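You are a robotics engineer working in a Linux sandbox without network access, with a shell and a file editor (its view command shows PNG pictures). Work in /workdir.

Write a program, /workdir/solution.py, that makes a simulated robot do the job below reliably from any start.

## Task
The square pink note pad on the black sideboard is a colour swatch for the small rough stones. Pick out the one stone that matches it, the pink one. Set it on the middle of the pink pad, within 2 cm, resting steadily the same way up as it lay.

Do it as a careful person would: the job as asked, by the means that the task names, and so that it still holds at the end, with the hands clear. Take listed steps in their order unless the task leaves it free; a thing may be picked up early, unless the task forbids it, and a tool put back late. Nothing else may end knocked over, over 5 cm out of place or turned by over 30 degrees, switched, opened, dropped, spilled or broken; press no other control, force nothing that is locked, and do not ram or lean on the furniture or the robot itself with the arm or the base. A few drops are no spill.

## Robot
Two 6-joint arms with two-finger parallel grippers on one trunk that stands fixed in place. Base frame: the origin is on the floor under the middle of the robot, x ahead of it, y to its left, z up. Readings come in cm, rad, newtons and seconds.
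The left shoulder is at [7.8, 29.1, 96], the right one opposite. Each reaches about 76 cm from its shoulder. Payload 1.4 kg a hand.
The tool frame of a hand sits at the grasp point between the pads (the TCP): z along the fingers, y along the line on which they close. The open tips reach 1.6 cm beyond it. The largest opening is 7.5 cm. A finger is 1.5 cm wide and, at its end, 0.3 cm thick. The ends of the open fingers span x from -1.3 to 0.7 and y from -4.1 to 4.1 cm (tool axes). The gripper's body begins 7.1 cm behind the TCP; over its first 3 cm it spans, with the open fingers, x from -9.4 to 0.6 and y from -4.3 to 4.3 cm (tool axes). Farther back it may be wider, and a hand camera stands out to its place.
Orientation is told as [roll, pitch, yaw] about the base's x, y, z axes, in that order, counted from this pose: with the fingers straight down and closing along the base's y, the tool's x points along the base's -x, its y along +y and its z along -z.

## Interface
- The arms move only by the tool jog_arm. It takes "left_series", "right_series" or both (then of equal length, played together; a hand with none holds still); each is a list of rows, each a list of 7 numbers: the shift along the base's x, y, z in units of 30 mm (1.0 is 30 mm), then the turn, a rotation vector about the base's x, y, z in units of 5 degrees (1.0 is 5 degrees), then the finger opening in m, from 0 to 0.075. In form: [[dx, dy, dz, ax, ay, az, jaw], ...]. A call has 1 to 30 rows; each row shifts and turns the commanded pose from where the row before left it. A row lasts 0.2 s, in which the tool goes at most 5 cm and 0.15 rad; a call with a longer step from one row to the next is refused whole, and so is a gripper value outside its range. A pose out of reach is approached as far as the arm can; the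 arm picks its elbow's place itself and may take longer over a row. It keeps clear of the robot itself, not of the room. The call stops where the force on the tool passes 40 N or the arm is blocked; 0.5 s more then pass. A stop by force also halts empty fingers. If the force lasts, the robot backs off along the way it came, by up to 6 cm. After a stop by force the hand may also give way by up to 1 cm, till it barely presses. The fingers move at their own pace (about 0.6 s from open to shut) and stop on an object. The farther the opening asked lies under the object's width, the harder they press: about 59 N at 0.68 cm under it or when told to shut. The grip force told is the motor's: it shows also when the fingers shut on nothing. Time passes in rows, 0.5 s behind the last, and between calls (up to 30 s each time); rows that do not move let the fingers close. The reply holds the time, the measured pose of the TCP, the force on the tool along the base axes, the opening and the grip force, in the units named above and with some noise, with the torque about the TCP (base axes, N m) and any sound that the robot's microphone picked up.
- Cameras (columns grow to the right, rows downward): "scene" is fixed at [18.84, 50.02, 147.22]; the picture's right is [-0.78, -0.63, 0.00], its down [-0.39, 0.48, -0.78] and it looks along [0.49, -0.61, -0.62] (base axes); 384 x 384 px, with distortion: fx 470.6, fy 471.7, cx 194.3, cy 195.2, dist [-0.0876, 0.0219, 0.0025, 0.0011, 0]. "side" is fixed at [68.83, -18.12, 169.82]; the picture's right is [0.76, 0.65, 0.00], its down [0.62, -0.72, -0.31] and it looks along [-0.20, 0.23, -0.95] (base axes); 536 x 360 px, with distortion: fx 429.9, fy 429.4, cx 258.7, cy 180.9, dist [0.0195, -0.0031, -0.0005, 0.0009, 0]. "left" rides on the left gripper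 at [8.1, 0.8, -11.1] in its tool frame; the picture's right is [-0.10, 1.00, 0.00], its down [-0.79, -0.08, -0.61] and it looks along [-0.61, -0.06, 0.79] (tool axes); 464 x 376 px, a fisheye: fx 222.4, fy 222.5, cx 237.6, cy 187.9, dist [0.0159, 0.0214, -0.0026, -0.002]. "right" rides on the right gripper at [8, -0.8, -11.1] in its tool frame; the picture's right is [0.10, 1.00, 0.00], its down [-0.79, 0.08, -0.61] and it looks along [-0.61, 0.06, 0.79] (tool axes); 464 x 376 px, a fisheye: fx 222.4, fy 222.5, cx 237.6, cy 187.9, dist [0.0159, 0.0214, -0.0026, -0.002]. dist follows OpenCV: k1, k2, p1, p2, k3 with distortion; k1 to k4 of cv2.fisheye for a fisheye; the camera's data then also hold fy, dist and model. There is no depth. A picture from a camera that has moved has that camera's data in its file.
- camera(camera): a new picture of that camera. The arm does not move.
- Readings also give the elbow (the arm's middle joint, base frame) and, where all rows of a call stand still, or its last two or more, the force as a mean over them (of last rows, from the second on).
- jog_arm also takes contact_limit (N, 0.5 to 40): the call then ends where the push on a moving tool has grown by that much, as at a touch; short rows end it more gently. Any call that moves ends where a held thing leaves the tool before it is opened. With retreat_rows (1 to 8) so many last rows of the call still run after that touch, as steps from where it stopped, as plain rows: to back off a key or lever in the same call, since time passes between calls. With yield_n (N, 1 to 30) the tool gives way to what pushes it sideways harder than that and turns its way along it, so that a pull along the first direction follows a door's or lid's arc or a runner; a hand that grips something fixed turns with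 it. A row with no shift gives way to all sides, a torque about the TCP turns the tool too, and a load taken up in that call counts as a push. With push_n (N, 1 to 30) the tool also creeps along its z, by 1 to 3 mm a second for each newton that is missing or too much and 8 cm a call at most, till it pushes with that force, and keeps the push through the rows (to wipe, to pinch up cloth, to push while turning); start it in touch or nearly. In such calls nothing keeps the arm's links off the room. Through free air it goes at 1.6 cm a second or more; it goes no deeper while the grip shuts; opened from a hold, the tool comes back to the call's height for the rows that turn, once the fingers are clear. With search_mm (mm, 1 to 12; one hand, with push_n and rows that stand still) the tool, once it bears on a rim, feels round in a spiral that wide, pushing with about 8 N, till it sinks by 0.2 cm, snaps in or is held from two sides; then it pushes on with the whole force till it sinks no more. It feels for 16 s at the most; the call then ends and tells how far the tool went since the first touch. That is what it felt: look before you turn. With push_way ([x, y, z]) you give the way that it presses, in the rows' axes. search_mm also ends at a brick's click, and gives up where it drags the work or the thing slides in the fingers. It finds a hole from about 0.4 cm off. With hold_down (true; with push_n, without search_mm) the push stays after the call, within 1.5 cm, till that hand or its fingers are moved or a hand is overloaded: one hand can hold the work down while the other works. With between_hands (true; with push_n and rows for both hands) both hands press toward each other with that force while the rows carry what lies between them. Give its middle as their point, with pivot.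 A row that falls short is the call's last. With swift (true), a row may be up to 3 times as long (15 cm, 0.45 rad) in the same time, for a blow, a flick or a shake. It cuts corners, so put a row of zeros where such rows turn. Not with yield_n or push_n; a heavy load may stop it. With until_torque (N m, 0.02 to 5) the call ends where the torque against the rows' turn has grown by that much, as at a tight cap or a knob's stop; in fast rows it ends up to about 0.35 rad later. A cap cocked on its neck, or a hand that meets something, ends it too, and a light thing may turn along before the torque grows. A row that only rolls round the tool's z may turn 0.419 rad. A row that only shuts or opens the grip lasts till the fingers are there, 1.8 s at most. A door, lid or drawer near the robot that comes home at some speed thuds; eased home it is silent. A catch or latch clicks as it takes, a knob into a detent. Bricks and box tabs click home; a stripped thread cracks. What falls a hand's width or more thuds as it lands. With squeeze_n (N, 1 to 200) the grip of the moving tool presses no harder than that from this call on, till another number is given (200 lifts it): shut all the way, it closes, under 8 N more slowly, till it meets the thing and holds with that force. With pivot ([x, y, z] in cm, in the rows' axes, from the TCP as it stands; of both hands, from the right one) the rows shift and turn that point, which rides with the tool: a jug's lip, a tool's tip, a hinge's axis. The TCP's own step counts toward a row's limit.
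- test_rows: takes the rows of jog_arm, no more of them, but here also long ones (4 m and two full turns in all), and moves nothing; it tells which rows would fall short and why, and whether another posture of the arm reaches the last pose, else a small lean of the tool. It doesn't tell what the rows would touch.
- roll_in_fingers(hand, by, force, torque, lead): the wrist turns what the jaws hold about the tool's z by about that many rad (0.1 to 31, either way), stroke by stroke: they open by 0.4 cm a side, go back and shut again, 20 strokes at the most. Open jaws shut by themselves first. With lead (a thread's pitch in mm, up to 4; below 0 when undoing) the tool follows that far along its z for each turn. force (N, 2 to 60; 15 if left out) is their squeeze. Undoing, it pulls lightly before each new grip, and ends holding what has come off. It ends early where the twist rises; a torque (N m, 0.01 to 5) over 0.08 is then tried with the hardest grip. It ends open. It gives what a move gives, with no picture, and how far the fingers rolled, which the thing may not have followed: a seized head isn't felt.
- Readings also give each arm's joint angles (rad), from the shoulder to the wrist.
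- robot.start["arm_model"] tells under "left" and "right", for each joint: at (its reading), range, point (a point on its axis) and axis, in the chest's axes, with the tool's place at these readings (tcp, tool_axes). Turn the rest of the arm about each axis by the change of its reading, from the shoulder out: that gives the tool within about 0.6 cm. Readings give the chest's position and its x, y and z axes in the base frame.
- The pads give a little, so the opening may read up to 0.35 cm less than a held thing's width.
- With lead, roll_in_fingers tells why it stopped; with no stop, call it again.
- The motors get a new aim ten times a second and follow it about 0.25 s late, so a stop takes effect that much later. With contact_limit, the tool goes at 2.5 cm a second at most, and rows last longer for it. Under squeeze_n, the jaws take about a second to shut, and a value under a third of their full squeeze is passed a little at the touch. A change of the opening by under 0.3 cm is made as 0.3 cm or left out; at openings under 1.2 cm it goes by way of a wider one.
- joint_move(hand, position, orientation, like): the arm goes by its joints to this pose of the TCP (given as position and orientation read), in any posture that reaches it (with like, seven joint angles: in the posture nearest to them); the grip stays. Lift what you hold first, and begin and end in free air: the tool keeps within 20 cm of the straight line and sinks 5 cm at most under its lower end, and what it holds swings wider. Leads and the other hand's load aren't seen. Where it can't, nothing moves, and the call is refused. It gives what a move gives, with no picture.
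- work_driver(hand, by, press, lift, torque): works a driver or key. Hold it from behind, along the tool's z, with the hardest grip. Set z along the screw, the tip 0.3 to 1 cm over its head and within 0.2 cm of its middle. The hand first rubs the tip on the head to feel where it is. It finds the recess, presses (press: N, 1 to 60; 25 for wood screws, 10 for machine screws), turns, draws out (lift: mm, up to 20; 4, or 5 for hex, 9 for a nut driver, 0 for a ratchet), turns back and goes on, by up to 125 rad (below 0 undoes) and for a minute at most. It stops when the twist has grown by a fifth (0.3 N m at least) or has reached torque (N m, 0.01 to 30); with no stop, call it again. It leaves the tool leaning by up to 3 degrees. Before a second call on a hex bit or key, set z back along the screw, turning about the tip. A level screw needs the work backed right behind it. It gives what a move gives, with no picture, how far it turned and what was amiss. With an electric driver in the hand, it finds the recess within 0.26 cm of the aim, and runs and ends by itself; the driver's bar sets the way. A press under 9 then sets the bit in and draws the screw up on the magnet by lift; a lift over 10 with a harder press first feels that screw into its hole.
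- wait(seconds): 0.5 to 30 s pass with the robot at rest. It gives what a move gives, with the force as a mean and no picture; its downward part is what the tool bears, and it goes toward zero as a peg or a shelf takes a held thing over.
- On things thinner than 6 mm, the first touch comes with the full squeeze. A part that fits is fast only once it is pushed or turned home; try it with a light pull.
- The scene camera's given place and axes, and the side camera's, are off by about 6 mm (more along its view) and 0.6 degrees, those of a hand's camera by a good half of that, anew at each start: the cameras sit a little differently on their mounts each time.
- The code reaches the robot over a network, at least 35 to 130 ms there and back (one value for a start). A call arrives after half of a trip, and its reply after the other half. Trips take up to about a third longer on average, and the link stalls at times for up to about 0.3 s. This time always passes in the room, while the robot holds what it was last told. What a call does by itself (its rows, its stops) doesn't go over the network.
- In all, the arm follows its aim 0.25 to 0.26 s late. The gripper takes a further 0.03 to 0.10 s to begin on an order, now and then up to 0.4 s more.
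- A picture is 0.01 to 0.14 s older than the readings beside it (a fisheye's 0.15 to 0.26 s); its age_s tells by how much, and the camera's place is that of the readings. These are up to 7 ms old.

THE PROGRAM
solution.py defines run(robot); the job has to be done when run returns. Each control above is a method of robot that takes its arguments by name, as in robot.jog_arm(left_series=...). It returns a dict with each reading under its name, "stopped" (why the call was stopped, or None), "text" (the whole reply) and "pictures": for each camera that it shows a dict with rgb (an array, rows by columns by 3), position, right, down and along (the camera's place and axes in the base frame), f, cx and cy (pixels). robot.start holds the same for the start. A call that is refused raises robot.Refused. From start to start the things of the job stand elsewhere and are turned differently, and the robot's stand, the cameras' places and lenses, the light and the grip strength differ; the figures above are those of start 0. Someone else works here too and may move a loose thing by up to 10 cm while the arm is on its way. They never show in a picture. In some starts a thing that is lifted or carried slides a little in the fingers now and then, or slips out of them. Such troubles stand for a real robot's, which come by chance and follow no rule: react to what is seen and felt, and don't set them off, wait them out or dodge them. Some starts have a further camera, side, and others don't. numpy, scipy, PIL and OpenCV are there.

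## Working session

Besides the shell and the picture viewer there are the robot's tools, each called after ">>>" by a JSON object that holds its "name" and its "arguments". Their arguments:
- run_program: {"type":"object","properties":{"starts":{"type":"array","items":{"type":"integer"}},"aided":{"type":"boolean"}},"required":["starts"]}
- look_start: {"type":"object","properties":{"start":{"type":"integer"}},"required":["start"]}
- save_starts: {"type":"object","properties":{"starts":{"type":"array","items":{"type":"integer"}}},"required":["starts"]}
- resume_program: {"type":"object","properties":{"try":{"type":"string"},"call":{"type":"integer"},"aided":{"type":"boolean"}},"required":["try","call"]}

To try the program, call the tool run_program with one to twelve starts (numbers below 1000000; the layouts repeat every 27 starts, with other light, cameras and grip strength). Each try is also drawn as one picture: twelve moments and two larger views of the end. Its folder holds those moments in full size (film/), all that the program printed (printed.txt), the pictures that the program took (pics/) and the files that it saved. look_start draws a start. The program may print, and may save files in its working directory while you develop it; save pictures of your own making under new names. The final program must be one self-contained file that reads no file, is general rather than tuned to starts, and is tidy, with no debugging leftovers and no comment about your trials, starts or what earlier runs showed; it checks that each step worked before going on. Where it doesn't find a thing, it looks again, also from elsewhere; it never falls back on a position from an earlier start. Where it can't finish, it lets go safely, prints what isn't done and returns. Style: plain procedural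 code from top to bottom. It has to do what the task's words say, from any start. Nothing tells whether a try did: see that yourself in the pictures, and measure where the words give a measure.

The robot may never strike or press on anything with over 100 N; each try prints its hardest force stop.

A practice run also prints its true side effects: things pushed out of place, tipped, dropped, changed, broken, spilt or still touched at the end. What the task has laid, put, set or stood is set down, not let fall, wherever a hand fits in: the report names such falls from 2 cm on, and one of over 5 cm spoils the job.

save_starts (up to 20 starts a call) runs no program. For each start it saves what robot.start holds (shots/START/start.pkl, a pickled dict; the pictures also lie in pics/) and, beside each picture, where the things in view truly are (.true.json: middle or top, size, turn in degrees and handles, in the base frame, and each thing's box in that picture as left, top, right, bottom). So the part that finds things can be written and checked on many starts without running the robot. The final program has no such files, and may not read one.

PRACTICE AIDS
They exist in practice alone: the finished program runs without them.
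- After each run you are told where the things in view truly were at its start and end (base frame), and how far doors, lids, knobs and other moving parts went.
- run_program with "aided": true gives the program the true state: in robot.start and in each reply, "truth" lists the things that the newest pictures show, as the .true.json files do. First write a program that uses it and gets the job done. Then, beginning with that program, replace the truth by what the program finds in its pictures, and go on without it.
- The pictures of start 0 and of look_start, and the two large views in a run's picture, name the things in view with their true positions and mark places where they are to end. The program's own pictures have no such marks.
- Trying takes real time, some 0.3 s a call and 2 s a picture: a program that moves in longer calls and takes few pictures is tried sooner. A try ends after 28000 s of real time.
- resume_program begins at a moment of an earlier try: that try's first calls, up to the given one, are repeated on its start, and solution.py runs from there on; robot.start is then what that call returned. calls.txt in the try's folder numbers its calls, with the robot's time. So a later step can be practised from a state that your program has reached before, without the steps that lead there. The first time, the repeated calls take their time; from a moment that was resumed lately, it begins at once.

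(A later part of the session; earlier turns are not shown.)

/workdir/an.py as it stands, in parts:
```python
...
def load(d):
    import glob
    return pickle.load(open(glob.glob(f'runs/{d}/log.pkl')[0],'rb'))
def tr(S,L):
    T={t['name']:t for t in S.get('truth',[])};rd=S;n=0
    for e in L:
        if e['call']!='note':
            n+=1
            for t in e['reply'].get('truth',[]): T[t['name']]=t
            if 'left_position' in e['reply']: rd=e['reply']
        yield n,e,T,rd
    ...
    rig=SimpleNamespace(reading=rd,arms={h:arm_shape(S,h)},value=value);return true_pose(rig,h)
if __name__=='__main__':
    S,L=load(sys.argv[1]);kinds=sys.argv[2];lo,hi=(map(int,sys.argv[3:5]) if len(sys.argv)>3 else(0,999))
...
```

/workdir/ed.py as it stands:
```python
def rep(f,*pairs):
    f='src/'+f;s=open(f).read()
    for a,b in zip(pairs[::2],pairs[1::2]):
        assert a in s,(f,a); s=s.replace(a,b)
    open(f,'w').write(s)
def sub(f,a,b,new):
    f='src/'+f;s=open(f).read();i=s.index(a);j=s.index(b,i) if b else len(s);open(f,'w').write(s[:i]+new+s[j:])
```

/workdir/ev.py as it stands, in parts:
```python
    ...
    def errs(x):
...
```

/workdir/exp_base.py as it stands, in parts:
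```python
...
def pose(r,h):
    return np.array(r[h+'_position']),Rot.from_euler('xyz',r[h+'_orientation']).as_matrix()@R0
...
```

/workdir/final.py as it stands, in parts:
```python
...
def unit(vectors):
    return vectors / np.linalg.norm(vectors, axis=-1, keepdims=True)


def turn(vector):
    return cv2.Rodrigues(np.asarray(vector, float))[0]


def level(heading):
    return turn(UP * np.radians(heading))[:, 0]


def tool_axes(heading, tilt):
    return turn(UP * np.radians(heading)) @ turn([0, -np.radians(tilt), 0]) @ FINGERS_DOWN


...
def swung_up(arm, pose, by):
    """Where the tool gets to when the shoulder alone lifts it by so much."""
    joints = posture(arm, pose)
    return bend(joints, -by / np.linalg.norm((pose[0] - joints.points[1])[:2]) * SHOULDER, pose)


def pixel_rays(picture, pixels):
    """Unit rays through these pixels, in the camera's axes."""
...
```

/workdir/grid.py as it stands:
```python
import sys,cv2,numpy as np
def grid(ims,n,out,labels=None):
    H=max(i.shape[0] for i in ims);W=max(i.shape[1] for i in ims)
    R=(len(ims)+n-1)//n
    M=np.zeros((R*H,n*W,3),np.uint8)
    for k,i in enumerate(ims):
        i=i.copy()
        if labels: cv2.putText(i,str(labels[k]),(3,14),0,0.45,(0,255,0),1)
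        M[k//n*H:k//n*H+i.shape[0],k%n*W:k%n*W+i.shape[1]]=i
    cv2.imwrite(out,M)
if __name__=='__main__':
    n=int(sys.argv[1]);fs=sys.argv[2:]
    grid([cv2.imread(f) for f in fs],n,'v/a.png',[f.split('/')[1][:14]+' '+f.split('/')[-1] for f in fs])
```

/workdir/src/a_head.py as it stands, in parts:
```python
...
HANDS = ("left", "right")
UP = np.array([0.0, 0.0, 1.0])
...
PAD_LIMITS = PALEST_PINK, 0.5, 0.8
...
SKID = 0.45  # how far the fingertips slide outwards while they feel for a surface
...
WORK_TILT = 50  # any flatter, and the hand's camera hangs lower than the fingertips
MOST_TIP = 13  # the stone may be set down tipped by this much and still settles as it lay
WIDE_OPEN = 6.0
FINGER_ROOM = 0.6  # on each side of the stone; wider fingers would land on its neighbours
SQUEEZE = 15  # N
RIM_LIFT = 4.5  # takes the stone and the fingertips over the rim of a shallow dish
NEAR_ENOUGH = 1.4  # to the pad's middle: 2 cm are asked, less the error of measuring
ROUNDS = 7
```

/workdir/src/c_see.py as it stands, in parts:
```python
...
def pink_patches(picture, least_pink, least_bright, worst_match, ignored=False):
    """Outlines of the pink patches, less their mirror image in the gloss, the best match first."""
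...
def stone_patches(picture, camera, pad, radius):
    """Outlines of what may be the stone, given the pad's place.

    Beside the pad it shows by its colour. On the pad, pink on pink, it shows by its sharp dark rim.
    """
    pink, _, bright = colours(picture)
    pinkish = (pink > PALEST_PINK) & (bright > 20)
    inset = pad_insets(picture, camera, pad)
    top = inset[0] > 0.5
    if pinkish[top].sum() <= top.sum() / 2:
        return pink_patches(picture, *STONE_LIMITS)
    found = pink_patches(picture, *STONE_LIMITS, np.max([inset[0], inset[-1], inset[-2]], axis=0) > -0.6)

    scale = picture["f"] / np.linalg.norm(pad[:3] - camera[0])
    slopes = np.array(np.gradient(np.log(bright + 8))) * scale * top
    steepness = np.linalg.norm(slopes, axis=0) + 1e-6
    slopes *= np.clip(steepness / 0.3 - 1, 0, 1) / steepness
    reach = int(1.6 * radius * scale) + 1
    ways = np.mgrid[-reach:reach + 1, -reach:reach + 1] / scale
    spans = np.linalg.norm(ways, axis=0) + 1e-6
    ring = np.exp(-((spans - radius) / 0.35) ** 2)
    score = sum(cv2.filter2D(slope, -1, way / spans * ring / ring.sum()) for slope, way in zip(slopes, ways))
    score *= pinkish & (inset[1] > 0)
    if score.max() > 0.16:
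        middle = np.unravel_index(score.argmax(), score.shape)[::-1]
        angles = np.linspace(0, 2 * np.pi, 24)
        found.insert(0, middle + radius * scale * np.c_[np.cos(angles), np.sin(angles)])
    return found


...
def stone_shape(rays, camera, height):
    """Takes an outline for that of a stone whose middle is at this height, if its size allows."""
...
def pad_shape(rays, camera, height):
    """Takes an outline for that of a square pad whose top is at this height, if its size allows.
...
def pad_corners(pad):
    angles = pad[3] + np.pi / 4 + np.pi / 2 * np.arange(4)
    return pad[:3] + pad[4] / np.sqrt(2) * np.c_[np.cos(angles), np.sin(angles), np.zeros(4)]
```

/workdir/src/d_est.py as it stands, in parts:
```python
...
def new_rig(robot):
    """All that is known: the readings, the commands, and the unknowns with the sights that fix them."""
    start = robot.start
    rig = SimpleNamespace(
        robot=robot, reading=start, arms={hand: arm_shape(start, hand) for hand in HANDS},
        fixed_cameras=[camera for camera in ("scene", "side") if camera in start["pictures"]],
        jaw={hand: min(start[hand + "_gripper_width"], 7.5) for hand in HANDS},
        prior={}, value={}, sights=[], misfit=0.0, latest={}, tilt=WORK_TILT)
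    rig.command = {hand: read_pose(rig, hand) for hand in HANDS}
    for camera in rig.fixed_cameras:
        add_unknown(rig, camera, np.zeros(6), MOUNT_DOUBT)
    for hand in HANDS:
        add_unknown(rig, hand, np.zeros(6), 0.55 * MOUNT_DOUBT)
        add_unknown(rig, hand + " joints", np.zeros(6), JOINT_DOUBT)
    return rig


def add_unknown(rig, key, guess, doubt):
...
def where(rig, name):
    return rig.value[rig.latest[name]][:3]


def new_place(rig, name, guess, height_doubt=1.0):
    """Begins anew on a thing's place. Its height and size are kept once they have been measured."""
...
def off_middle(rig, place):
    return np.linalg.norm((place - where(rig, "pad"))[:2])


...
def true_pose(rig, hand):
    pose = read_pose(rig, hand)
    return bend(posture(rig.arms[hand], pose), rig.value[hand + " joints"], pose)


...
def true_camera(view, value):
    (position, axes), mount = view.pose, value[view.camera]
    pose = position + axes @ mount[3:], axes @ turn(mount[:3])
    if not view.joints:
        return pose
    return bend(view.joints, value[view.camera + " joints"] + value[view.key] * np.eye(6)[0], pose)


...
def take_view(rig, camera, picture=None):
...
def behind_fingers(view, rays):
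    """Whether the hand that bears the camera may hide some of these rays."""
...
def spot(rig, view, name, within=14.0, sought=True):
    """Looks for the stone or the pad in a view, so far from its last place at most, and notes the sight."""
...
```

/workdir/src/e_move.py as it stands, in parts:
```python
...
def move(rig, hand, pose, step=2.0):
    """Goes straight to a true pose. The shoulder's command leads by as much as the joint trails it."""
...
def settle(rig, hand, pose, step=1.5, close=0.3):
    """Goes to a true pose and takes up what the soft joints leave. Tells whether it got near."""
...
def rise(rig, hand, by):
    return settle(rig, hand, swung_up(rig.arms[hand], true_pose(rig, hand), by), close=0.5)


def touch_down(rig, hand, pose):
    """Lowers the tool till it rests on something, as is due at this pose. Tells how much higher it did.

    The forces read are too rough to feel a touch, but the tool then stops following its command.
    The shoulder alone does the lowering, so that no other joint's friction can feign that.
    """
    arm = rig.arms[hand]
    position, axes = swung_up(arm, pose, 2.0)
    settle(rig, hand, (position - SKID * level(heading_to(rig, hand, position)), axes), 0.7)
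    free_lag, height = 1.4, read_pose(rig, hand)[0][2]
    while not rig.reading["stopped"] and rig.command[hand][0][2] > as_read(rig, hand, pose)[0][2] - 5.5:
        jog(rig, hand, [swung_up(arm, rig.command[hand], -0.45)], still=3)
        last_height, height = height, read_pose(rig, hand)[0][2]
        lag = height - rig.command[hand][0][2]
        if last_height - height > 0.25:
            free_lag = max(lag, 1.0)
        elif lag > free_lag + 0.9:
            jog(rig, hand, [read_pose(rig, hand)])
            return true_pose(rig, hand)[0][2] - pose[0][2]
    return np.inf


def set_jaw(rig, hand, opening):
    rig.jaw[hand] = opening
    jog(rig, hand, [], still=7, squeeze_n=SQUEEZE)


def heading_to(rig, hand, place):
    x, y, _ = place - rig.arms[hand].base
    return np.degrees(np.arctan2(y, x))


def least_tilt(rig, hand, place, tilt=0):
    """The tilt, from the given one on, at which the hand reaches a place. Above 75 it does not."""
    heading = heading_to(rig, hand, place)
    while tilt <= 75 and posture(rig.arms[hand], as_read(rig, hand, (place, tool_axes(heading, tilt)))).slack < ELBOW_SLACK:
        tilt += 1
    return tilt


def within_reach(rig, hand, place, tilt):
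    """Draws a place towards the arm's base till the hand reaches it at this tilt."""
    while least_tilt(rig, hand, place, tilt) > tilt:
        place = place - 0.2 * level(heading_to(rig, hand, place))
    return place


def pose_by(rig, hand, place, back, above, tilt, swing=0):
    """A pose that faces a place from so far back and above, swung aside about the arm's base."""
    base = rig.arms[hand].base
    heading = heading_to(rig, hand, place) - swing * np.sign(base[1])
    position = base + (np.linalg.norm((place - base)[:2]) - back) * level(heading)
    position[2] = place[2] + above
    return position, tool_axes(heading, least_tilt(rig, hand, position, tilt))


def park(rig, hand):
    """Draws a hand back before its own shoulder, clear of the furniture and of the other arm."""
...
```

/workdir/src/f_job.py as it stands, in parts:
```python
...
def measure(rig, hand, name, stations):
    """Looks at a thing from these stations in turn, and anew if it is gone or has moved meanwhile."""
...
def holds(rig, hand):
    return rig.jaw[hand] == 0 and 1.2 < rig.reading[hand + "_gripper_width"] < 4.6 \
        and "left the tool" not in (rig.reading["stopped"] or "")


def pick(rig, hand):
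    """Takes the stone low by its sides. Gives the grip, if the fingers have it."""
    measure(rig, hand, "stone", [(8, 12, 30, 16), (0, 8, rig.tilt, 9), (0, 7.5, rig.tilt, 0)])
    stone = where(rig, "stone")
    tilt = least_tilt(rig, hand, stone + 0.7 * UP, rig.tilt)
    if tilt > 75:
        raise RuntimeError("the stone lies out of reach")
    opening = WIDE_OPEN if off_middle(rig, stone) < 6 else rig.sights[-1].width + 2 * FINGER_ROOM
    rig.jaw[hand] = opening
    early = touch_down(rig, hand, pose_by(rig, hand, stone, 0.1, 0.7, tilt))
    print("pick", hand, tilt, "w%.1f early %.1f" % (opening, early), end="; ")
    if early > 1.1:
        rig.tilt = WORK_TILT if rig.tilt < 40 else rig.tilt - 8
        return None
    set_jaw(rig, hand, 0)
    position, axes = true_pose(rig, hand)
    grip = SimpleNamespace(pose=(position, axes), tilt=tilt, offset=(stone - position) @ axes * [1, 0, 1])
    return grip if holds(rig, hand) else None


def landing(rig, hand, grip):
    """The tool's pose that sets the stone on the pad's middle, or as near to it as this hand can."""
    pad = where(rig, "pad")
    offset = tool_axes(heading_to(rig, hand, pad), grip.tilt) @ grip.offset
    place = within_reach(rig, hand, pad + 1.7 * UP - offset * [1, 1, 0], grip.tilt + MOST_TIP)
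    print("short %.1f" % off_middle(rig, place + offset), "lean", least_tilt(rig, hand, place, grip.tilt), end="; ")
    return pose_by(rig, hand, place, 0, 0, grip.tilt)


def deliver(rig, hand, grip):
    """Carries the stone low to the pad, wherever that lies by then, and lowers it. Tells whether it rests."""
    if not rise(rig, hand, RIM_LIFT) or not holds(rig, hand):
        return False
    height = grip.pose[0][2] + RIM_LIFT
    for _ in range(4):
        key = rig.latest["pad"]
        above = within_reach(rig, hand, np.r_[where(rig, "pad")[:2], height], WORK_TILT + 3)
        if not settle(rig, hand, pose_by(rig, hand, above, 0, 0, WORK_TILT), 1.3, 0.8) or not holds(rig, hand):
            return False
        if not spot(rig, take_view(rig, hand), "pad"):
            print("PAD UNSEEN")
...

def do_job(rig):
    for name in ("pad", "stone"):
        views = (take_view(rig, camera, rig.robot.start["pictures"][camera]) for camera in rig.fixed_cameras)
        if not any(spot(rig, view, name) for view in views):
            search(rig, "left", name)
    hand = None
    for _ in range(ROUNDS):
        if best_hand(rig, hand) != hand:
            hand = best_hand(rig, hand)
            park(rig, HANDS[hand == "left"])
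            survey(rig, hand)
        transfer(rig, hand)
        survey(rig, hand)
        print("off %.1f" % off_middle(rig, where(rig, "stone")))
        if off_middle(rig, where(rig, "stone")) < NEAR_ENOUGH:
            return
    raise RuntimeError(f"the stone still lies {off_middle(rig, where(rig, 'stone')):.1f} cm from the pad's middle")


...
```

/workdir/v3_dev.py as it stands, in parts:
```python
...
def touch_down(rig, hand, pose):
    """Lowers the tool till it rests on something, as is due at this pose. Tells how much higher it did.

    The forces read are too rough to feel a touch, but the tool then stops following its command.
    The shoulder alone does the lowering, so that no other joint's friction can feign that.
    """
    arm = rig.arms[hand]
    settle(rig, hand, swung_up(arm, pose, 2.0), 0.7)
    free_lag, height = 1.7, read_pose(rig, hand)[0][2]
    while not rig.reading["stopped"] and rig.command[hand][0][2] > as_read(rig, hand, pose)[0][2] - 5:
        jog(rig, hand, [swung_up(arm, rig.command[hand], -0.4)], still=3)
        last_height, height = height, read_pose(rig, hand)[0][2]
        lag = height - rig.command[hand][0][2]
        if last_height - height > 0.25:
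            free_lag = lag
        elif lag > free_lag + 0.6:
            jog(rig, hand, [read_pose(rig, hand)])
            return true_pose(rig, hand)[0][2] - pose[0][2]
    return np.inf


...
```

```bash
cd /workdir && cat pz.py; cat t_op.py; cat pv.py
```

```text
# pz.py cols size RUN:idx,... ; crops round the true pad/stone
from an import *
from grid import grid
ims=[];lab=[];size=int(sys.argv[2])
for a in sys.argv[3:]:
    d,cs=a.split(':');S,L=load(d);E=[(n,e) for n,e,T,rd in tr(S,L) if e['call']=='camera']
    sel=[E[int(c)] for c in cs.split(',')] if cs[0]=='-' else [x for x in E if str(x[0]) in cs.split(',')]
    for n,e in sel:
        p=list(e['reply']['pictures'].values())[0];im=p['rgb']
        P=pink_patches(p,.18,.5,.8)
        if not P: continue
        px=max(P,key=len);c=(px.min(0)+px.max(0))//2;r=int(np.ptp(px,axis=0).max()*.7)
        cr=cv2.getRectSubPix(im,(2*r,int(1.4*r)),tuple(map(float,c)))
        ims.append(cv2.resize(cr[...,::-1],(size,int(size*.7)),interpolation=cv2.INTER_CUBIC));lab.append(f'{d} {n}')
grid(ims,int(sys.argv[1]),'v/a.png',lab)
from an import *
from refc import calib
from grid import grid
import glob
def dark_patches(picture, camera, pad):
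    pink, _, bright = colours(picture)
    pixels = np.indices(bright.shape)[::-1].reshape(2, -1).T
    rays = pixel_rays(picture, pixels)
    top, above = (np.abs((meet_level(camera, rays, pad[2] + lift) - pad[:3]) @ turn(UP * pad[3])).max(axis=1).reshape(bright.shape) < pad[4] / 2 - margin for lift, margin in ((0, 0.5), (1, 0)))
    if not above.any(): return []
    centimetre = picture["f"] / np.linalg.norm(pad[:3] - camera[0])
    slope = np.array(np.gradient(np.log(bright + 8))) * centimetre * top
    steep = np.linalg.norm(slope, axis=0)
    slope *= np.clip(steep / S0 - 1, 0, 1) / (steep + 1e-6)
    reach = int(2.3 * centimetre)
    offsets = np.mgrid[-reach:reach + 1, -reach:reach + 1] / centimetre
    radius = np.linalg.norm(offsets, axis=0) + 1e-6
    ring = np.exp(-((radius - R0) / W0) ** 2)
    score = above * sum(cv2.filter2D(part, -1, way / radius * ring / ring.sum()) for part, way in zip(slope, offsets))
    angles = np.linspace(0, 2 * np.pi, 24)
    print('   score %.2f'%score.max(),end=' ')
    return [(pixels[score.argmax()] + 1.5 * centimetre * np.c_[np.cos(angles), np.sin(angles)]).round().astype(int)] if score.max() > 0.1 else []
import os
S0,R0,W0=[float(os.environ.get(k,d)) for k,d in(('S0',.3),('R0',1.45),('W0',.35))]
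np.set_printoptions(precision=2)
ims=[];lab=[]
for a in sys.argv[1:]:
  for f in sorted(glob.glob('runs/'+a)):
    d=f[5:];S,L=load(d);rig=new_rig(SimpleNamespace(start=S))
    for n,e,T,rd in tr(S,L):
        if e['call']!='camera' or e['args']['camera'] not in HANDS or 'pad' not in e['latest']: continue
        h=e['args']['camera'];st,pd=T['rhodonite stone'],T['sticky notes'];off=np.subtract(st['centre'],pd['centre'])
        on=np.linalg.norm(off)<5 and rd[h+'_gripper_width']>4.7
        rig.reading=rd;p=e['reply']['pictures'][h];v=take_view(rig,h,p);val=dict(e['value']);val[v.key]=np.zeros(1);cam=true_camera(v,val);pad=val[e['latest']['pad']]
        P=dark_patches(p,cam,pad);s=stone_shape(pixel_rays(p,P[0]),cam,pad[2]+.9) if P else None
        print(d,n,'ON' if on else '', 'err' if s else 'none',(s.guess-pad[:3]-off)[:2] if s else '')
        if on or s:
            im=p['rgb'].copy()
            for px in P: px=np.clip(px,0,370);im[px[:,1],px[:,0]]=(0,255,0)
            px=max(pink_patches(p,.18,.5,.8),key=len);c=(px.min(0)+px.max(0))//2;r=int(np.ptp(px,axis=0).max()*.7)
            ims.append(cv2.resize(cv2.getRectSubPix(im,(2*r,int(1.4*r)),tuple(map(float,c)))[...,::-1],(280,196),interpolation=cv2.INTER_CUBIC));lab.append(f'{d} {n}')
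grid(ims,3,'v/a.png',lab)
# pv.py cols run:call,call ... ; draws patches
from an import *
from grid import grid
ims=[];lab=[];zoom=float(sys.argv[2])
for a in sys.argv[3:]:
    d,cs=a.split(':');S,L=load(d);E=[(n,e) for n,e,T,rd in tr(S,L) if e['call']=='camera']
    if cs=='all': sel=E
    elif cs[0]=='-': sel=[E[int(c)] for c in cs.split(',')]
    else: sel=[x for x in E if str(x[0]) in cs.split(',')]
    for n,e in sel:
        p=list(e['reply']['pictures'].values())[0];im=(255*(p['rgb']/255.)**.8).astype(np.uint8)
        if zoom>0:
          for px in pink_patches(p,.18,.5,.8): im[px[:,1],px[:,0]]=(0,120,255)
          for px in pink_patches(p,.26,.3,.3): im[px[:,1],px[:,0]]=(0,255,0)
        if p.get('model')=='fisheye': im=im[30:210,:400]
        ims.append(cv2.resize(im[...,::-1],None,fx=abs(zoom),fy=abs(zoom),interpolation=cv2.INTER_AREA if abs(zoom)<1 else cv2.INTER_CUBIC));lab.append(f'{d} {n}')
grid(ims,int(sys.argv[1]),'v/a.png',lab)
```

View /workdir/start0/pics/000_side.png

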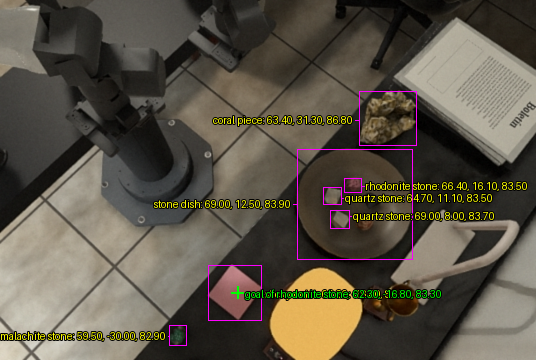

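```bash
cd /workdir && cat > t_ring.py <<'E'
# on-pad stone finder against truth; uses a truth-anchored pad (image of the true stone relative to the estimated pad)
from an import *
from grid import grid
import glob,os
np.set_printoptions(precision=2)
def cases(globs):
  for a in globs:
    for f in sorted(glob.glob('runs/'+a)):
        d=f[5:]
        try: S,L=load(d)
        except Exception: continue
        rig=new_rig(SimpleNamespace(start=S));E=[(n,e,dict(T),rd) for n,e,T,rd in tr(S,L)]
        for i,(n,e,T,rd) in enumerate(E):
            if e['call']!='camera' or e['args']['camera'] not in HANDS or 'pad' not in e['latest'] or 'rhodonite stone' not in T: continue
            h=e['args']['camera'];st,pd=T['rhodonite stone'],T['sticky notes'];off=np.subtract(st['centre'],pd['centre'])
            if not(np.linalg.norm(off)<4 and rd[h+'_gripper_width']>3.8 and st['centre'][2]<84.4): continue
            rig.reading=rd;p=e['reply']['pictures'][h];v=take_view(rig,h,p);val=dict(e['value']);val[v.key]=np.zeros(1);cam=true_camera(v,val);pad=val[e['latest']['pad']].copy()
            # slide the pad so that it fits this very picture
            for px in pink_patches(p,*PAD_LIMITS):
                s=pad_shape(pixel_rays(p,px),cam,pad[2])
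                if s and np.linalg.norm(s.guess[:3]-pad[:3])<4 and not behind_fingers(v,pixel_rays(p,px)):
                    def er(x):
                        q=pad.copy();q[:2]+=x[:2];q[3]+=x[2];return np.r_[(unit(pad_corners(q)-cam[0])@cam[1]@s.planes.T).max(0)/.006,x/[1,1,.2]]
                    x=least_squares(er,np.zeros(3)).x;pad[:2]+=x[:2];pad[3]+=x[2];break
            else: continue
            yield d,n,e,p,cam,pad,off,st
if __name__=='__main__':
    ims=[];lab=[];errs=[]
    for d,n,e,p,cam,pad,off,st in cases(sys.argv[1:]):
        P=stone_patches(p,cam,pad,float(os.environ.get('R',1.45)));s=stone_shape(pixel_rays(p,P[0]),cam,pad[2]+.9) if P else None
        if not s: print(d,n,'none');continue
        w=pad[:3]-cam[0];Z=turn(UP*np.arctan2(w[1],w[0]));er=(s.guess-pad[:3]-off)@Z;el=np.degrees(np.arctan2(-w[2],np.hypot(*w[:2])))
        print(d,n,'el %.0f dist %.0f'%(el,np.linalg.norm(w)),'err',er[:2],'off',(off@Z)[:2]);errs.append(er[:2])
        im=p['rgb'].copy();px=np.clip(P[0].round().astype(int),0,370);im[px[:,1],px[:,0]]=(0,255,0)
        px=max(pink_patches(p,.18,.5,.8),key=len);c=(px.min(0)+px.max(0))//2;r=int(np.ptp(px,axis=0).max()*.62)
        ims.append(cv2.resize(cv2.getRectSubPix(im,(2*r,int(1.4*r)),tuple(map(float,c)))[...,::-1],(240,168),interpolation=cv2.INTER_CUBIC));lab.append(f'{d} {n}')
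    print('mean',np.mean(errs,0),'sd',np.std(errs,0),'max',np.abs(errs).max(0));grid(ims[:20],4,'v/a.png',lab[:20])
E
python t_ring.py '019*'
```

```text
019_start10 42 el 37 dist 35 err [-0.42 -0.11] off [0.02 0.42]
019_start10 44 el 35 dist 28 err [-0.52 -0.01] off [0.02 0.42]
019_start11 46 el 37 dist 36 err [-0.54  0.03] off [-1.43 -0.38]
019_start11 48 el 33 dist 27 err [-0.70  0.03] off [-1.43 -0.38]
019_start11 52 el 41 dist 35 err [ 0.63 -0.06] off [-1.10  0.98]
019_start11 54 el 37 dist 29 err [-0.33  0.10] off [-1.10  0.98]
019_start11 56 el 35 dist 31 err [-0.55  0.04] off [-1.40  0.48]
019_start11 58 el 28 dist 20 err [-1.05 -0.05] off [-1.41  0.45]
019_start11 60 el 30 dist 18 err [-0.88  0.14] off [-1.12  0.96]
019_start11 75 el 39 dist 37 err [-0.01  0.04] off [-0.96  1.92]
019_start11 77 el 38 dist 29 err [-0.06 -0.01] off [-0.94  1.92]
019_start11 79 el 35 dist 32 err [-0.40 -0.00] off [-1.62  1.40]
019_start11 81 el 29 dist 21 err [-0.83  0.79] off [-1.73  1.26]
019_start11 83 el 30 dist 19 err [-0.50 -0.04] off [-1.05  1.87]
019_start11 98 el 39 dist 37 err [0.11 0.31] off [0.32 2.38]
019_start11 100 el 37 dist 30 err [-0.20  0.33] off [0.38 2.37]
019_start11 102 el 38 dist 29 err [-0.59  0.02] off [0.49 2.35]
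019_start11 104 el 35 dist 32 err [-1.42  0.31] off [-0.71  2.29]
019_start11 106 el 29 dist 21 err [-1.85  0.13] off [-0.86  2.24]
019_start11 108 el 31 dist 18 err [-1.66  0.02] off [0.20 2.39]
019_start11 134 el 40 dist 37 err [-0.44  0.05] off [ 0.13 -0.34]
019_start11 136 el 38 dist 29 err [-0.50  0.03] off [ 0.12 -0.34]
019_start15 43 el 40 dist 36 err [-0.60 -0.04] off [0.19 0.26]
019_start15 45 el 39 dist 29 err [-0.73 -0.01] off [0.18 0.26]
019_start19 44 el 38 dist 35 err [-0.35 -0.07] off [0.46 0.39]
019_start19 46 el 36 dist 28 err [-0.54 -0.05] off [0.46 0.39]
019_start20 44 el 40 dist 36 err [-0.24  0.01] off [ 0.06 -0.08]
019_start20 46 el 39 dist 28 err [-0.36  0.04] off [ 0.06 -0.08]
019_start22 40 el 40 dist 36 err [-0.39 -0.01] off [-0.35  0.36]
019_start22 42 el 39 dist 28 err [-0.31  0.12] off [-0.35  0.36]
019_start23 49 el 37 dist 35 err [-0.31 -0.05] off [0.07 0.64]
019_start23 51 el 35 dist 28 err [-0.66 -0.10] off [0.08 0.64]
019_start25 41 el 40 dist 36 err [-0.46 -0.07] off [0.15 0.14]
019_start25 43 el 38 dist 28 err [-0.58  0.06] off [0.15 0.14]
019_start26 66 el 38 dist 35 err [-0.33 -0.10] off [0.22 0.21]
019_start26 68 el 35 dist 28 err [-0.76 -0.12] off [0.21 0.21]
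019_start27 59 el 37 dist 35 err [0.41 0.04] off [-1.57 -0.21]
019_start27 61 el 33 dist 28 err [0.16 0.11] off [-1.57 -0.22]
019_start27 65 el 36 dist 40 err [-0.59  0.26] off [-1.05  1.18]
019_start27 67 el 39 dist 28 err [0.33 0.08] off [-1.05  1.18]
019_start27 69 el 36 dist 30 err [0.37 0.16] off [-1.43  0.68]
019_start27 71 el 31 dist 19 err [-0.15  0.17] off [-1.45  0.62]
019_start27 73 el 31 dist 17 err [0.05 0.13] off [-1.10  1.13]
019_start27 114 el 40 dist 36 err [0.47 0.03] off [-0.24 -0.15]
019_start27 116 el 39 dist 28 err [0.45 0.04] off [-0.24 -0.14]
019_start35 43 el 40 dist 37 err [-0.41 -0.11] off [0.00 0.00]
019_start35 45 el 39 dist 29 err [-0.33 -0.04] off [0.00 0.00]
019_start4 40 el 40 dist 36 err [-0.29  0.07] off [ 0.14 -0.02]
019_start4 42 el 39 dist 29 err [-0.54  0.06] off [ 0.14 -0.02]
mean [-0.40  0.06] sd [0.49 0.15] max [1.85 0.79]
```

View /workdir/v/a.png

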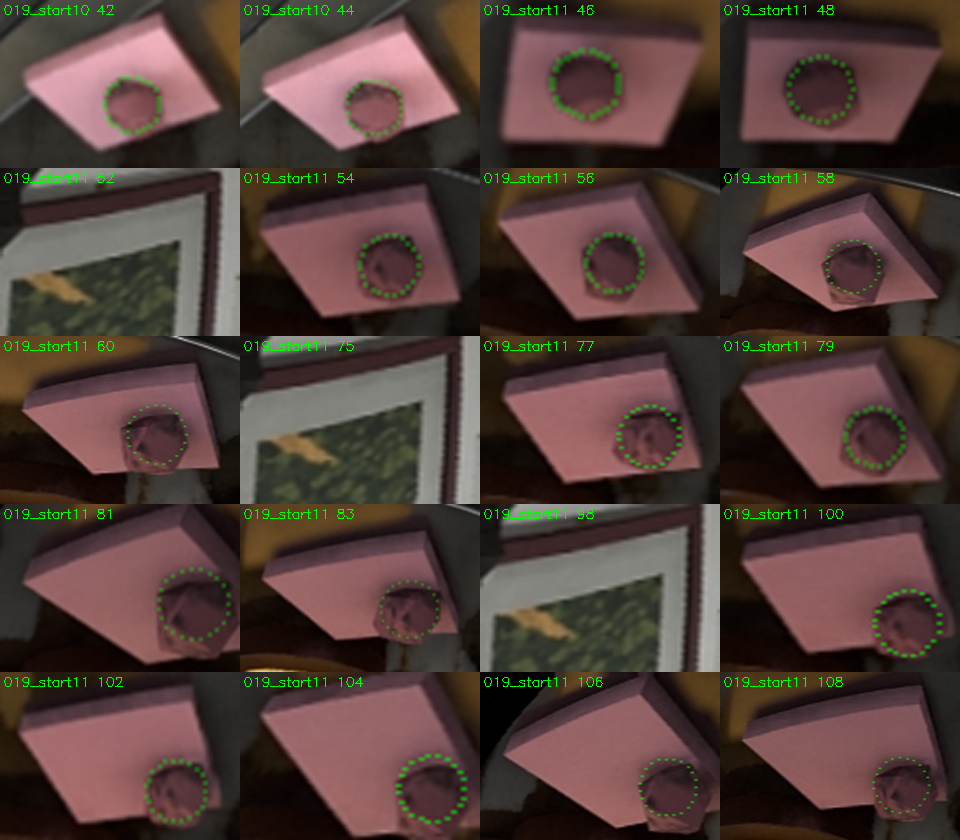

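```bash
cd /workdir && cp -r src src_v3 && cat ed.py && python - <<'E'
from ed import *
rep('c_see.py','''        middle = np.unravel_index(score.argmax(), score.shape)[::-1]
''','''        foot = np.unravel_index(score.argmax(), score.shape)[::-1]
        middle = foot + 0.22 * radius * scale * (UP @ camera[1])[:2]
''','On the pad, pink on pink, it shows by its sharp dark rim.','On the pad, pink on pink, it shows by the sharp dark rim\n    round its foot.')
rep('e_move.py','''    position, axes = swung_up(arm, pose, 2.0)
    settle(rig, hand, (position - SKID * level(heading_to(rig, hand, position)), axes), 0.7)
''','''    settle(rig, hand, swung_up(arm, pose, 2.0), 0.7)
''')
sub('e_move.py','def within_reach','def pose_by','''def within_reach(rig, hand, place, tilt, towards):
    """Draws a place, at its height, towards another one till the hand reaches it at this tilt."""
    for drawn in np.linspace(place, np.r_[towards[:2], place[2]], 300):
        if least_tilt(rig, hand, drawn, tilt) == tilt:
            break
    return drawn


''')
rep('a_head.py','NEAR_ENOUGH = 1.4','MOST_SHORT = 1.3  # a hand that ends farther short of the pad\'s middle hands over to the other\nPAD_ROOM = 9.0  # from the pad\'s middle, a stone lies this far to be clear of it\nNEAR_ENOUGH = 1.4')
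rep('d_est.py','latest={}, tilt=WORK_TILT)','latest={}, tilt=WORK_TILT, grip=None)')
s=open('src/f_job.py').read()
a=s.index('def pick(');b=s.index('def do_job(')
s=s[:a]+'''def pick(rig, hand):
    """Takes the stone low by its sides. Tells whether the fingers have it."""
    measure(rig, hand, "stone", [(8, 12, 30, 16), (0, 8, rig.tilt, 9), (0, 7.5, rig.tilt, 0)])
    stone = where(rig, "stone")
    tilt = least_tilt(rig, hand, stone + 0.7 * UP, rig.tilt)
    if tilt > 75:
        raise RuntimeError("the stone lies out of reach")
    rig.jaw[hand] = WIDE_OPEN if off_middle(rig, stone) < 6 else rig.sights[-1].width + 2 * FINGER_ROOM
    early = touch_down(rig, hand, pose_by(rig, hand, stone, SKID + 0.1, 0.7, tilt))
    print("pick", hand, tilt, "w%.1f early %.1f" % (rig.jaw[hand], early), end="; ")
    if early > 1.1:
        rig.tilt = WORK_TILT if rig.tilt < 40 else rig.tilt - 8
        return False
    set_jaw(rig, hand, 0)
    position, axes = true_pose(rig, hand)
    rig.grip = SimpleNamespace(pose=(position, axes), tilt=tilt, offset=(stone - position) @ axes * [1, 0, 1])
    return holds(rig, hand)


def landing(rig, hand):
    """The tool's pose that sets the stone on the pad's middle.

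    If this hand cannot get near enough, the stone goes beside the pad, for the other hand to take on.
    """
    pad, grip = where(rig, "pad"), rig.grip
    heading = heading_to(rig, hand, pad)
    aim = pad + 1.7 * UP - tool_axes(heading, grip.tilt) @ grip.offset * [1, 1, 0] - SKID * level(heading)
    place = within_reach(rig, hand, aim, grip.tilt + MOST_TIP, rig.arms[hand].base)
    print("short %.1f" % np.linalg.norm(place - aim), "lean", least_tilt(rig, hand, place, grip.tilt), end="; ")
    if np.linalg.norm(place - aim) > MOST_SHORT:
        beside = aim - UP + PAD_ROOM * unit((grip.pose[0] - aim) * [1, 1, 0])
        place = within_reach(rig, hand, beside, grip.tilt + 3, grip.pose[0])
    return pose_by(rig, hand, place, 0, 0, grip.tilt)


def deliver(rig, hand):
    """Carries the stone low to the pad, wherever that lies by then, and lowers it. Tells whether it rests."""
    if not rise(rig, hand, RIM_LIFT) or not holds(rig, hand):
        return False
    origin = rig.grip.pose[0]
    height = origin[2] + RIM_LIFT
    for _ in range(4):
        key = rig.latest["pad"]
        above = within_reach(rig, hand, np.r_[where(rig, "pad")[:2], height], WORK_TILT + 3, origin)
        if not settle(rig, hand, pose_by(rig, hand, above, 0, 0, WORK_TILT), 1.3, 0.8) or not holds(rig, hand):
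            return False
        if not spot(rig, take_view(rig, hand), "pad"):
            print("PAD UNSEEN")
            height += 2
        elif rig.latest["pad"] == key:
            early = touch_down(rig, hand, landing(rig, hand))
            print("early %.1f" % early, end="; ")
            return early < 1.6 and holds(rig, hand)
    return False


def put_back(rig, hand):
    """Lowers the stone again where it was taken from."""
    print("PUT BACK", rig.reading["stopped"])
    above = swung_up(rig.arms[hand], rig.grip.pose, RIM_LIFT)
    rise(rig, hand, max(above[0][2] - true_pose(rig, hand)[0][2], 0))
    move(rig, hand, above, 1.0)
    if holds(rig, hand):
        touch_down(rig, hand, rig.grip.pose)


def let_go(rig, hand):
    if rig.jaw[hand] == 0:
        set_jaw(rig, hand, max(rig.reading[hand + "_gripper_width"], 2.5) + 2.5 * FINGER_ROOM)
    rise(rig, hand, 6)


def transfer(rig, hand):
    """One try at bringing the stone to the pad. It ends with the hand open and lifted."""
    picked = pick(rig, hand)
    guess, height_doubt = where(rig, "stone"), 0.5
    if picked:
        if not deliver(rig, hand) and holds(rig, hand):
            put_back(rig, hand)
        if not holds(rig, hand):
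            print("LOST", rig.reading["clock"], end="; ")
        position, axes = true_pose(rig, hand)
        guess = np.r_[(position + axes @ rig.grip.offset)[:2], guess[2]]
        if off_middle(rig, guess) < 3:
            guess[2], height_doubt = where(rig, "pad")[2] + 0.9, 0.25 if holds(rig, hand) else 0.7
    else:
        print("NO GRIP", rig.reading["stopped"], rig.reading[hand + "_gripper_width"])
    new_place(rig, "stone", guess, height_doubt)
    let_go(rig, hand)


'''+s[b:]
s=s.replace('''    for hand in HANDS:
        park(rig, hand)
''','''    for hand in HANDS:
        if holds(rig, hand):
            put_back(rig, hand)
            let_go(rig, hand)
        park(rig, hand)
''')
open('src/f_job.py','w').write(s)
rep('a_head.py','SQUEEZE = 15','SQUEEZE = 30')
E
sh build.sh && python t_ring.py '019*' | tail -1
```

```text
def rep(f,*pairs):
    f='src/'+f;s=open(f).read()
    for a,b in zip(pairs[::2],pairs[1::2]):
        assert a in s,(f,a); s=s.replace(a,b)
    open(f,'w').write(s)
def sub(f,a,b,new):
    f='src/'+f;s=open(f).read();i=s.index(a);j=s.index(b,i) if b else len(s);open(f,'w').write(s[:i]+new+s[j:])
mean [0.10 0.09] sd [0.48 0.18] max [1.36 0.91]
```

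>>> {"name": "run_program", "arguments": {"starts": [11,0,24,26,9,19,27,35], "aided": true}}

```text
start 11: the program ran to its end; ended at 93 s after 54 calls; force stops 0; side effects: none; picture: runs/020_start11/film.png
truly, at the start (base frame, cm): rhodonite stone middle [66.4, 6.1, 83.5], turned -144.0 degrees; sticky notes middle [62.3, -17.0, 82.5], turned -145.0 degrees; quartz stone middle [64.7, 1.1, 83.5], turned -72.0 degrees; malachite stone middle [59.5, -40.0, 82.9], turned -90.0 degrees; quartz stone middle [69.0, -2.0, 83.7], turned 0.0 degrees; coral piece middle [63.4, 21.3, 86.8], turned -90.0 degrees
truly, at the end (base frame, cm): rhodonite stone middle [61.4, -16.6, 84.0], turned -173.0 degrees; sticky notes middle [62.3, -17.0, 82.5], turned -145.0 degrees; malachite stone middle [59.5, -40.0, 82.9], turned -90.0 degrees; coral piece middle [63.4, 21.3, 86.8], turned -90.0 degrees; table flag middle [66.5, -45.7, 105.5], turned 40.0 degrees
truly, parts that move: salt lamp switch turns from 0 (shut) to 50 (open) degrees: 50 at the start, 50 to 50 on the way, 50 at the end; black sideboard top drawer slides from 0 (shut) to 280 (open) mm: 0 at the start, 0 to 0 on the way, 0 at the end
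pick left 50 w4.5 early 0.3; short 1.0 lean 63; early 0.4; off 1.0

start 0: the program ran to its end; ended at 88 s after 49 calls; force stops 0; side effects: none; picture: runs/020_start0/film.png
truly, at the start (base frame, cm): rhodonite stone middle [66.4, 16.1, 83.5], turned -144.0 degrees; sticky notes middle [62.3, -16.8, 82.5], turned -86.0 degrees; quartz stone middle [64.7, 11.1, 83.5], turned -72.0 degrees; coral piece middle [63.4, 31.3, 86.8], turned -90.0 degrees; stone dish middle [69.0, 12.5, 83.9], turned -90.0 degrees; quartz stone middle [69.0, 8.0, 83.7], turned 0.0 degrees; malachite stone middle [59.5, -30.0, 82.9], turned -90.0 degrees
truly, at the end (base frame, cm): rhodonite stone middle [62.2, -16.5, 84.0], turned -178.0 degrees; sticky notes middle [62.3, -16.8, 82.5], turned -86.0 degrees; malachite stone middle [59.5, -30.0, 82.9], turned -90.0 degrees; coral piece middle [63.4, 31.3, 86.8], turned -90.0 degrees; table flag middle [66.5, -35.7, 105.5], turned 40.0 degrees; pyrite cluster middle [62.8, -42.5, 83.9], turned -90.0 degrees
truly, parts that move: salt lamp switch turns from 0 (shut) to 50 (open) degrees: 50 at the start, 50 to 50 on the way, 50 at the end; black sideboard top drawer slides from 0 (shut) to 280 (open) mm: 0 at the start, 0 to 0 on the way, 0 at the end
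pick left 50 w4.2 early -0.6; short 0.0 lean 62; early -0.3; off 0.2

start 24: the program ran to its end; ended at 81 s after 47 calls; force stops 0; side effects: none; picture: runs/020_start24/film.png
truly, at the start (base frame, cm): rhodonite stone middle [66.4, 6.1, 83.5], turned -144.0 degrees; sticky notes middle [61.2, -18.2, 82.5], turned -85.0 degrees; quartz stone middle [64.7, 1.1, 83.5], turned -72.0 degrees; malachite stone middle [59.5, -40.0, 82.9], turned -90.0 degrees; coral piece middle [63.4, 21.3, 86.8], turned -90.0 degrees; quartz stone middle [69.0, -2.0, 83.7], turned 0.0 degrees
truly, at the end (base frame, cm): rhodonite stone middle [61.9, -18.4, 84.0], turned -176.0 degrees; sticky notes middle [61.2, -18.2, 82.5], turned -85.0 degrees; malachite stone middle [59.5, -40.0, 82.9], turned -90.0 degrees; coral piece middle [63.4, 21.3, 86.8], turned -90.0 degrees; table flag middle [66.5, -45.7, 105.5], turned 40.0 degrees
truly, parts that move: black sideboard top drawer slides from 0 (shut) to 280 (open) mm: 0 at the start, 0 to 0 on the way, 0 at the end
pick left 50 w4.3 early -0.2; short 0.2 lean 63; early -0.1; off 0.5

start 26: the program ran to its end; ended at 90 s after 50 calls; force stops 0; side effects: none; picture: runs/020_start26/film.png
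truly, at the start (base frame, cm): rhodonite stone middle [66.4, 11.1, 83.5], turned -144.0 degrees; sticky notes middle [60.8, -17.0, 82.5], turned -52.0 degrees; coral piece middle [63.4, 26.3, 86.8], turned -90.0 degrees
truly, at the end (base frame, cm): rhodonite stone middle [61.2, -17.3, 84.0], turned -177.0 degrees; sticky notes middle [60.8, -17.0, 82.5], turned -52.0 degrees; malachite stone middle [59.5, -35.0, 82.9], turned -90.0 degrees; coral piece middle [63.4, 26.3, 86.8], turned -90.0 degrees; table flag middle [66.5, -40.7, 105.5], turned 40.0 degrees; pyrite cluster middle [62.8, -47.5, 83.9], turned -90.0 degrees
truly, parts that move: black sideboard top drawer slides from 0 (shut) to 280 (open) mm: 0 at the start, 0 to 0 on the way, 0 at the end
pick left 50 w4.2 early -0.4; short 0.0 lean 59; early -0.3; off 0.4

start 9: the program ran to its end; ended at 95 s after 56 calls; force stops 0; side effects: none; picture: runs/020_start9/film.png
truly, at the start (base frame, cm): rhodonite stone middle [66.4, 11.1, 83.5], turned -144.0 degrees; sticky notes middle [59.8, -17.3, 82.5], turned -148.0 degrees; malachite stone middle [59.5, -35.0, 82.9], turned -90.0 degrees; coral piece middle [63.4, 26.3, 86.8], turned -90.0 degrees; quartz stone middle [64.7, 6.1, 83.5], turned -72.0 degrees
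truly, at the end (base frame, cm): rhodonite stone middle [59.9, -17.0, 84.0], turned -177.0 degrees; sticky notes middle [59.8, -17.3, 82.5], turned -148.0 degrees; malachite stone middle [59.5, -35.0, 82.9], turned -90.0 degrees; coral piece middle [63.4, 26.3, 86.8], turned -90.0 degrees; table flag middle [66.5, -40.7, 105.5], turned 40.0 degrees; pyrite cluster middle [62.8, -47.5, 83.9], turned -90.0 degrees
truly, parts that move: black sideboard top drawer slides from 0 (shut) to 280 (open) mm: 0 at the start, 0 to 0 on the way, 0 at the end
pick left 50 w4.3 early -0.0; short 0.0 lean 59; early 0.4; off 0.2

start 19: the program ran to its end; ended at 400 s after 218 calls; force stops 0; side effects: rhodonite tipped; picture: runs/020_start19/film.png
truly, at the start (base frame, cm): rhodonite stone middle [66.4, 16.1, 83.5], turned -144.0 degrees; sticky notes middle [61.8, -12.0, 82.5], turned -168.0 degrees; coral piece middle [63.4, 31.3, 86.8], turned -90.0 degrees; malachite stone middle [59.5, -30.0, 82.9], turned -90.0 degrees
truly, at the end (base frame, cm): rhodonite stone middle [63.2, -12.3, 84.0], turned 131.0 degrees; sticky notes middle [61.8, -12.0, 82.5], turned -168.0 degrees; malachite stone middle [59.5, -30.0, 82.9], turned -90.0 degrees; table flag middle [66.5, -35.7, 105.5], turned 40.0 degrees; coral piece middle [63.4, 31.3, 86.8], turned -90.0 degrees; pyrite cluster middle [62.8, -42.5, 83.9], turned -90.0 degrees; small pot middle [60.5, -53.0, 85.1], turned -90.0 degrees
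truly, parts that move: salt lamp switch turns from 0 (shut) to 50 (open) degrees: 50 at the start, 50 to 50 on the way, 50 at the end; black sideboard top drawer slides from 0 (shut) to 280 (open) mm: 0 at the start, 0 to 0 on the way, 0 at the end
pick left 50 w4.2 early 0.1; LOST 43.9; off 20.9
pick left 50 w4.0 early 1.2; NO GRIP None 3.92
off 21.0
pick left 42 w4.0 early 0.4; LOST 110.1; off 21.4
pick left 42 w3.9 early 1.2; NO GRIP None 3.81
off 21.6
pick left 37 w4.0 early 0.3; LOST 195.2; off 22.6
pick left 40 w4.3 early 0.4; short 1.4 lean 53; early 3.0; PUT BACK None
off 22.5
UNSEEN stone 0 8; pick left 42 w4.1 early 0.1; short 0.0 lean 55; early 0.6; off 2.0
Not done: the stone still lies 2.0 cm from the pad's middle

start 27: the program ran to its end; ended at 78 s after 43 calls; force stops 0; side effects: none; picture: runs/020_start27/film.png
truly, at the start (base frame, cm): rhodonite stone middle [66.4, 16.1, 83.5], turned -144.0 degrees; sticky notes middle [62.3, -16.8, 82.5], turned -86.0 degrees; malachite stone middle [59.5, -30.0, 82.9], turned -90.0 degrees; coral piece middle [63.4, 31.3, 86.8], turned -90.0 degrees; table flag middle [66.5, -35.7, 105.5], turned 40.0 degrees
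truly, at the end (base frame, cm): rhodonite stone middle [62.1, -16.8, 84.0], turned -178.0 degrees; sticky notes middle [62.3, -16.8, 82.5], turned -86.0 degrees; malachite stone middle [59.5, -30.0, 82.9], turned -90.0 degrees; coral piece middle [63.4, 31.3, 86.8], turned -90.0 degrees; table flag middle [66.5, -35.7, 105.5], turned 40.0 degrees; pyrite cluster middle [62.8, -42.5, 83.9], turned -90.0 degrees; small pot middle [60.5, -53.0, 85.1], turned -90.0 degrees
truly, parts that move: salt lamp switch turns from 0 (shut) to 50 (open) degrees: 50 at the start, 50 to 50 on the way, 50 at the end; black sideboard top drawer slides from 0 (shut) to 280 (open) mm: 0 at the start, 0 to 0 on the way, 0 at the end
pick left 50 w4.2 early 0.7; short 0.2 lean 63; early 1.1; off 0.2

start 35: the program ran to its end; ended at 134 s after 79 calls; force stops 0; side effects: none; picture: runs/020_start35/film.png
truly, at the start (base frame, cm): rhodonite stone middle [51.4, 16.1, 83.5], turned -144.0 degrees; sticky notes middle [48.0, -11.8, 82.5], turned 16.0 degrees; malachite stone middle [44.5, -30.0, 82.9], turned -90.0 degrees; table flag middle [51.5, -35.7, 105.5], turned 40.0 degrees; coral piece middle [48.4, 31.3, 86.8], turned -90.0 degrees; salt lamp middle [61.0, -12.5, 92.2], turned -90.0 degrees; quartz stone middle [49.7, 11.1, 83.5], turned -72.0 degrees; quartz stone middle [54.0, 8.0, 83.7], turned 0.0 degrees; pile of bulletins middle [58.9, 51.1, 86.3], turned -93.0 degrees; pyrite cluster middle [47.8, -42.5, 83.9], turned -90.0 degrees; document folder middle [59.0, 51.0, 83.7], turned -88.0 degrees; cactus carving middle [65.0, -28.0, 89.5], turned -30.0 degrees; stone dish middle [54.0, 12.5, 83.9], turned -90.0 degrees; agate stone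 middle [58.3, 11.1, 83.4], turned 72.0 degrees; obsidian stone middle [56.6, 16.1, 83.6], turned 144.0 degrees; brass trophy middle [70.0, 0.0, 89.8], turned -80.0 degrees
truly, at the end (base frame, cm): rhodonite stone middle [48.3, -12.6, 84.0], turned -1.0 degrees; sticky notes middle [48.0, -11.8, 82.5], turned 16.0 degrees; malachite stone middle [44.5, -30.0, 82.9], turned -90.0 degrees; table flag middle [51.5, -35.7, 105.5], turned 40.0 degrees; coral piece middle [48.4, 31.3, 86.8], turned -90.0 degrees; pyrite cluster middle [47.8, -42.5, 83.9], turned -90.0 degrees; small pot middle [45.5, -53.0, 85.1], turned -90.0 degrees; quartz stone middle [49.7, 11.1, 83.5], turned -71.0 degrees; table flag middle [53.5, -51.2, 105.5], turned 40.0 degrees; stone dish middle [54.0, 12.5, 83.9], turned -90.0 degrees; obsidian stone middle [56.6, 16.1, 83.6], turned 144.0 degrees; quartz stone middle [54.1, 7.4, 83.7], turned 16.0 degrees; salt lamp middle [61.0, -12.5, 92.2], turned -90.0 degrees; cactus carving middle [65.0, -28.0, 89.5], turned -30.0 degrees; agate stone middle [58.9, 10.9, 83.4], turned 70.0 degrees; pile of bulletins middle [58.9, 51.1, 86.3], turned -93.0 degrees
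truly, parts that move: black sideboard top drawer slides from 0 (shut) to 280 (open) mm: 0 at the start, 0 to 0 on the way, 0 at the end; salt lamp switch turns from 0 (shut) to 50 (open) degrees: 50 at the start, 50 to 50 on the way, 50 at the end
pick left 50 w4.3 early -0.3; LOST 46.9; off 24.9
pick left 50 w4.3 early -0.3; short 0.0 lean 50; early -0.1; off 0.8
```

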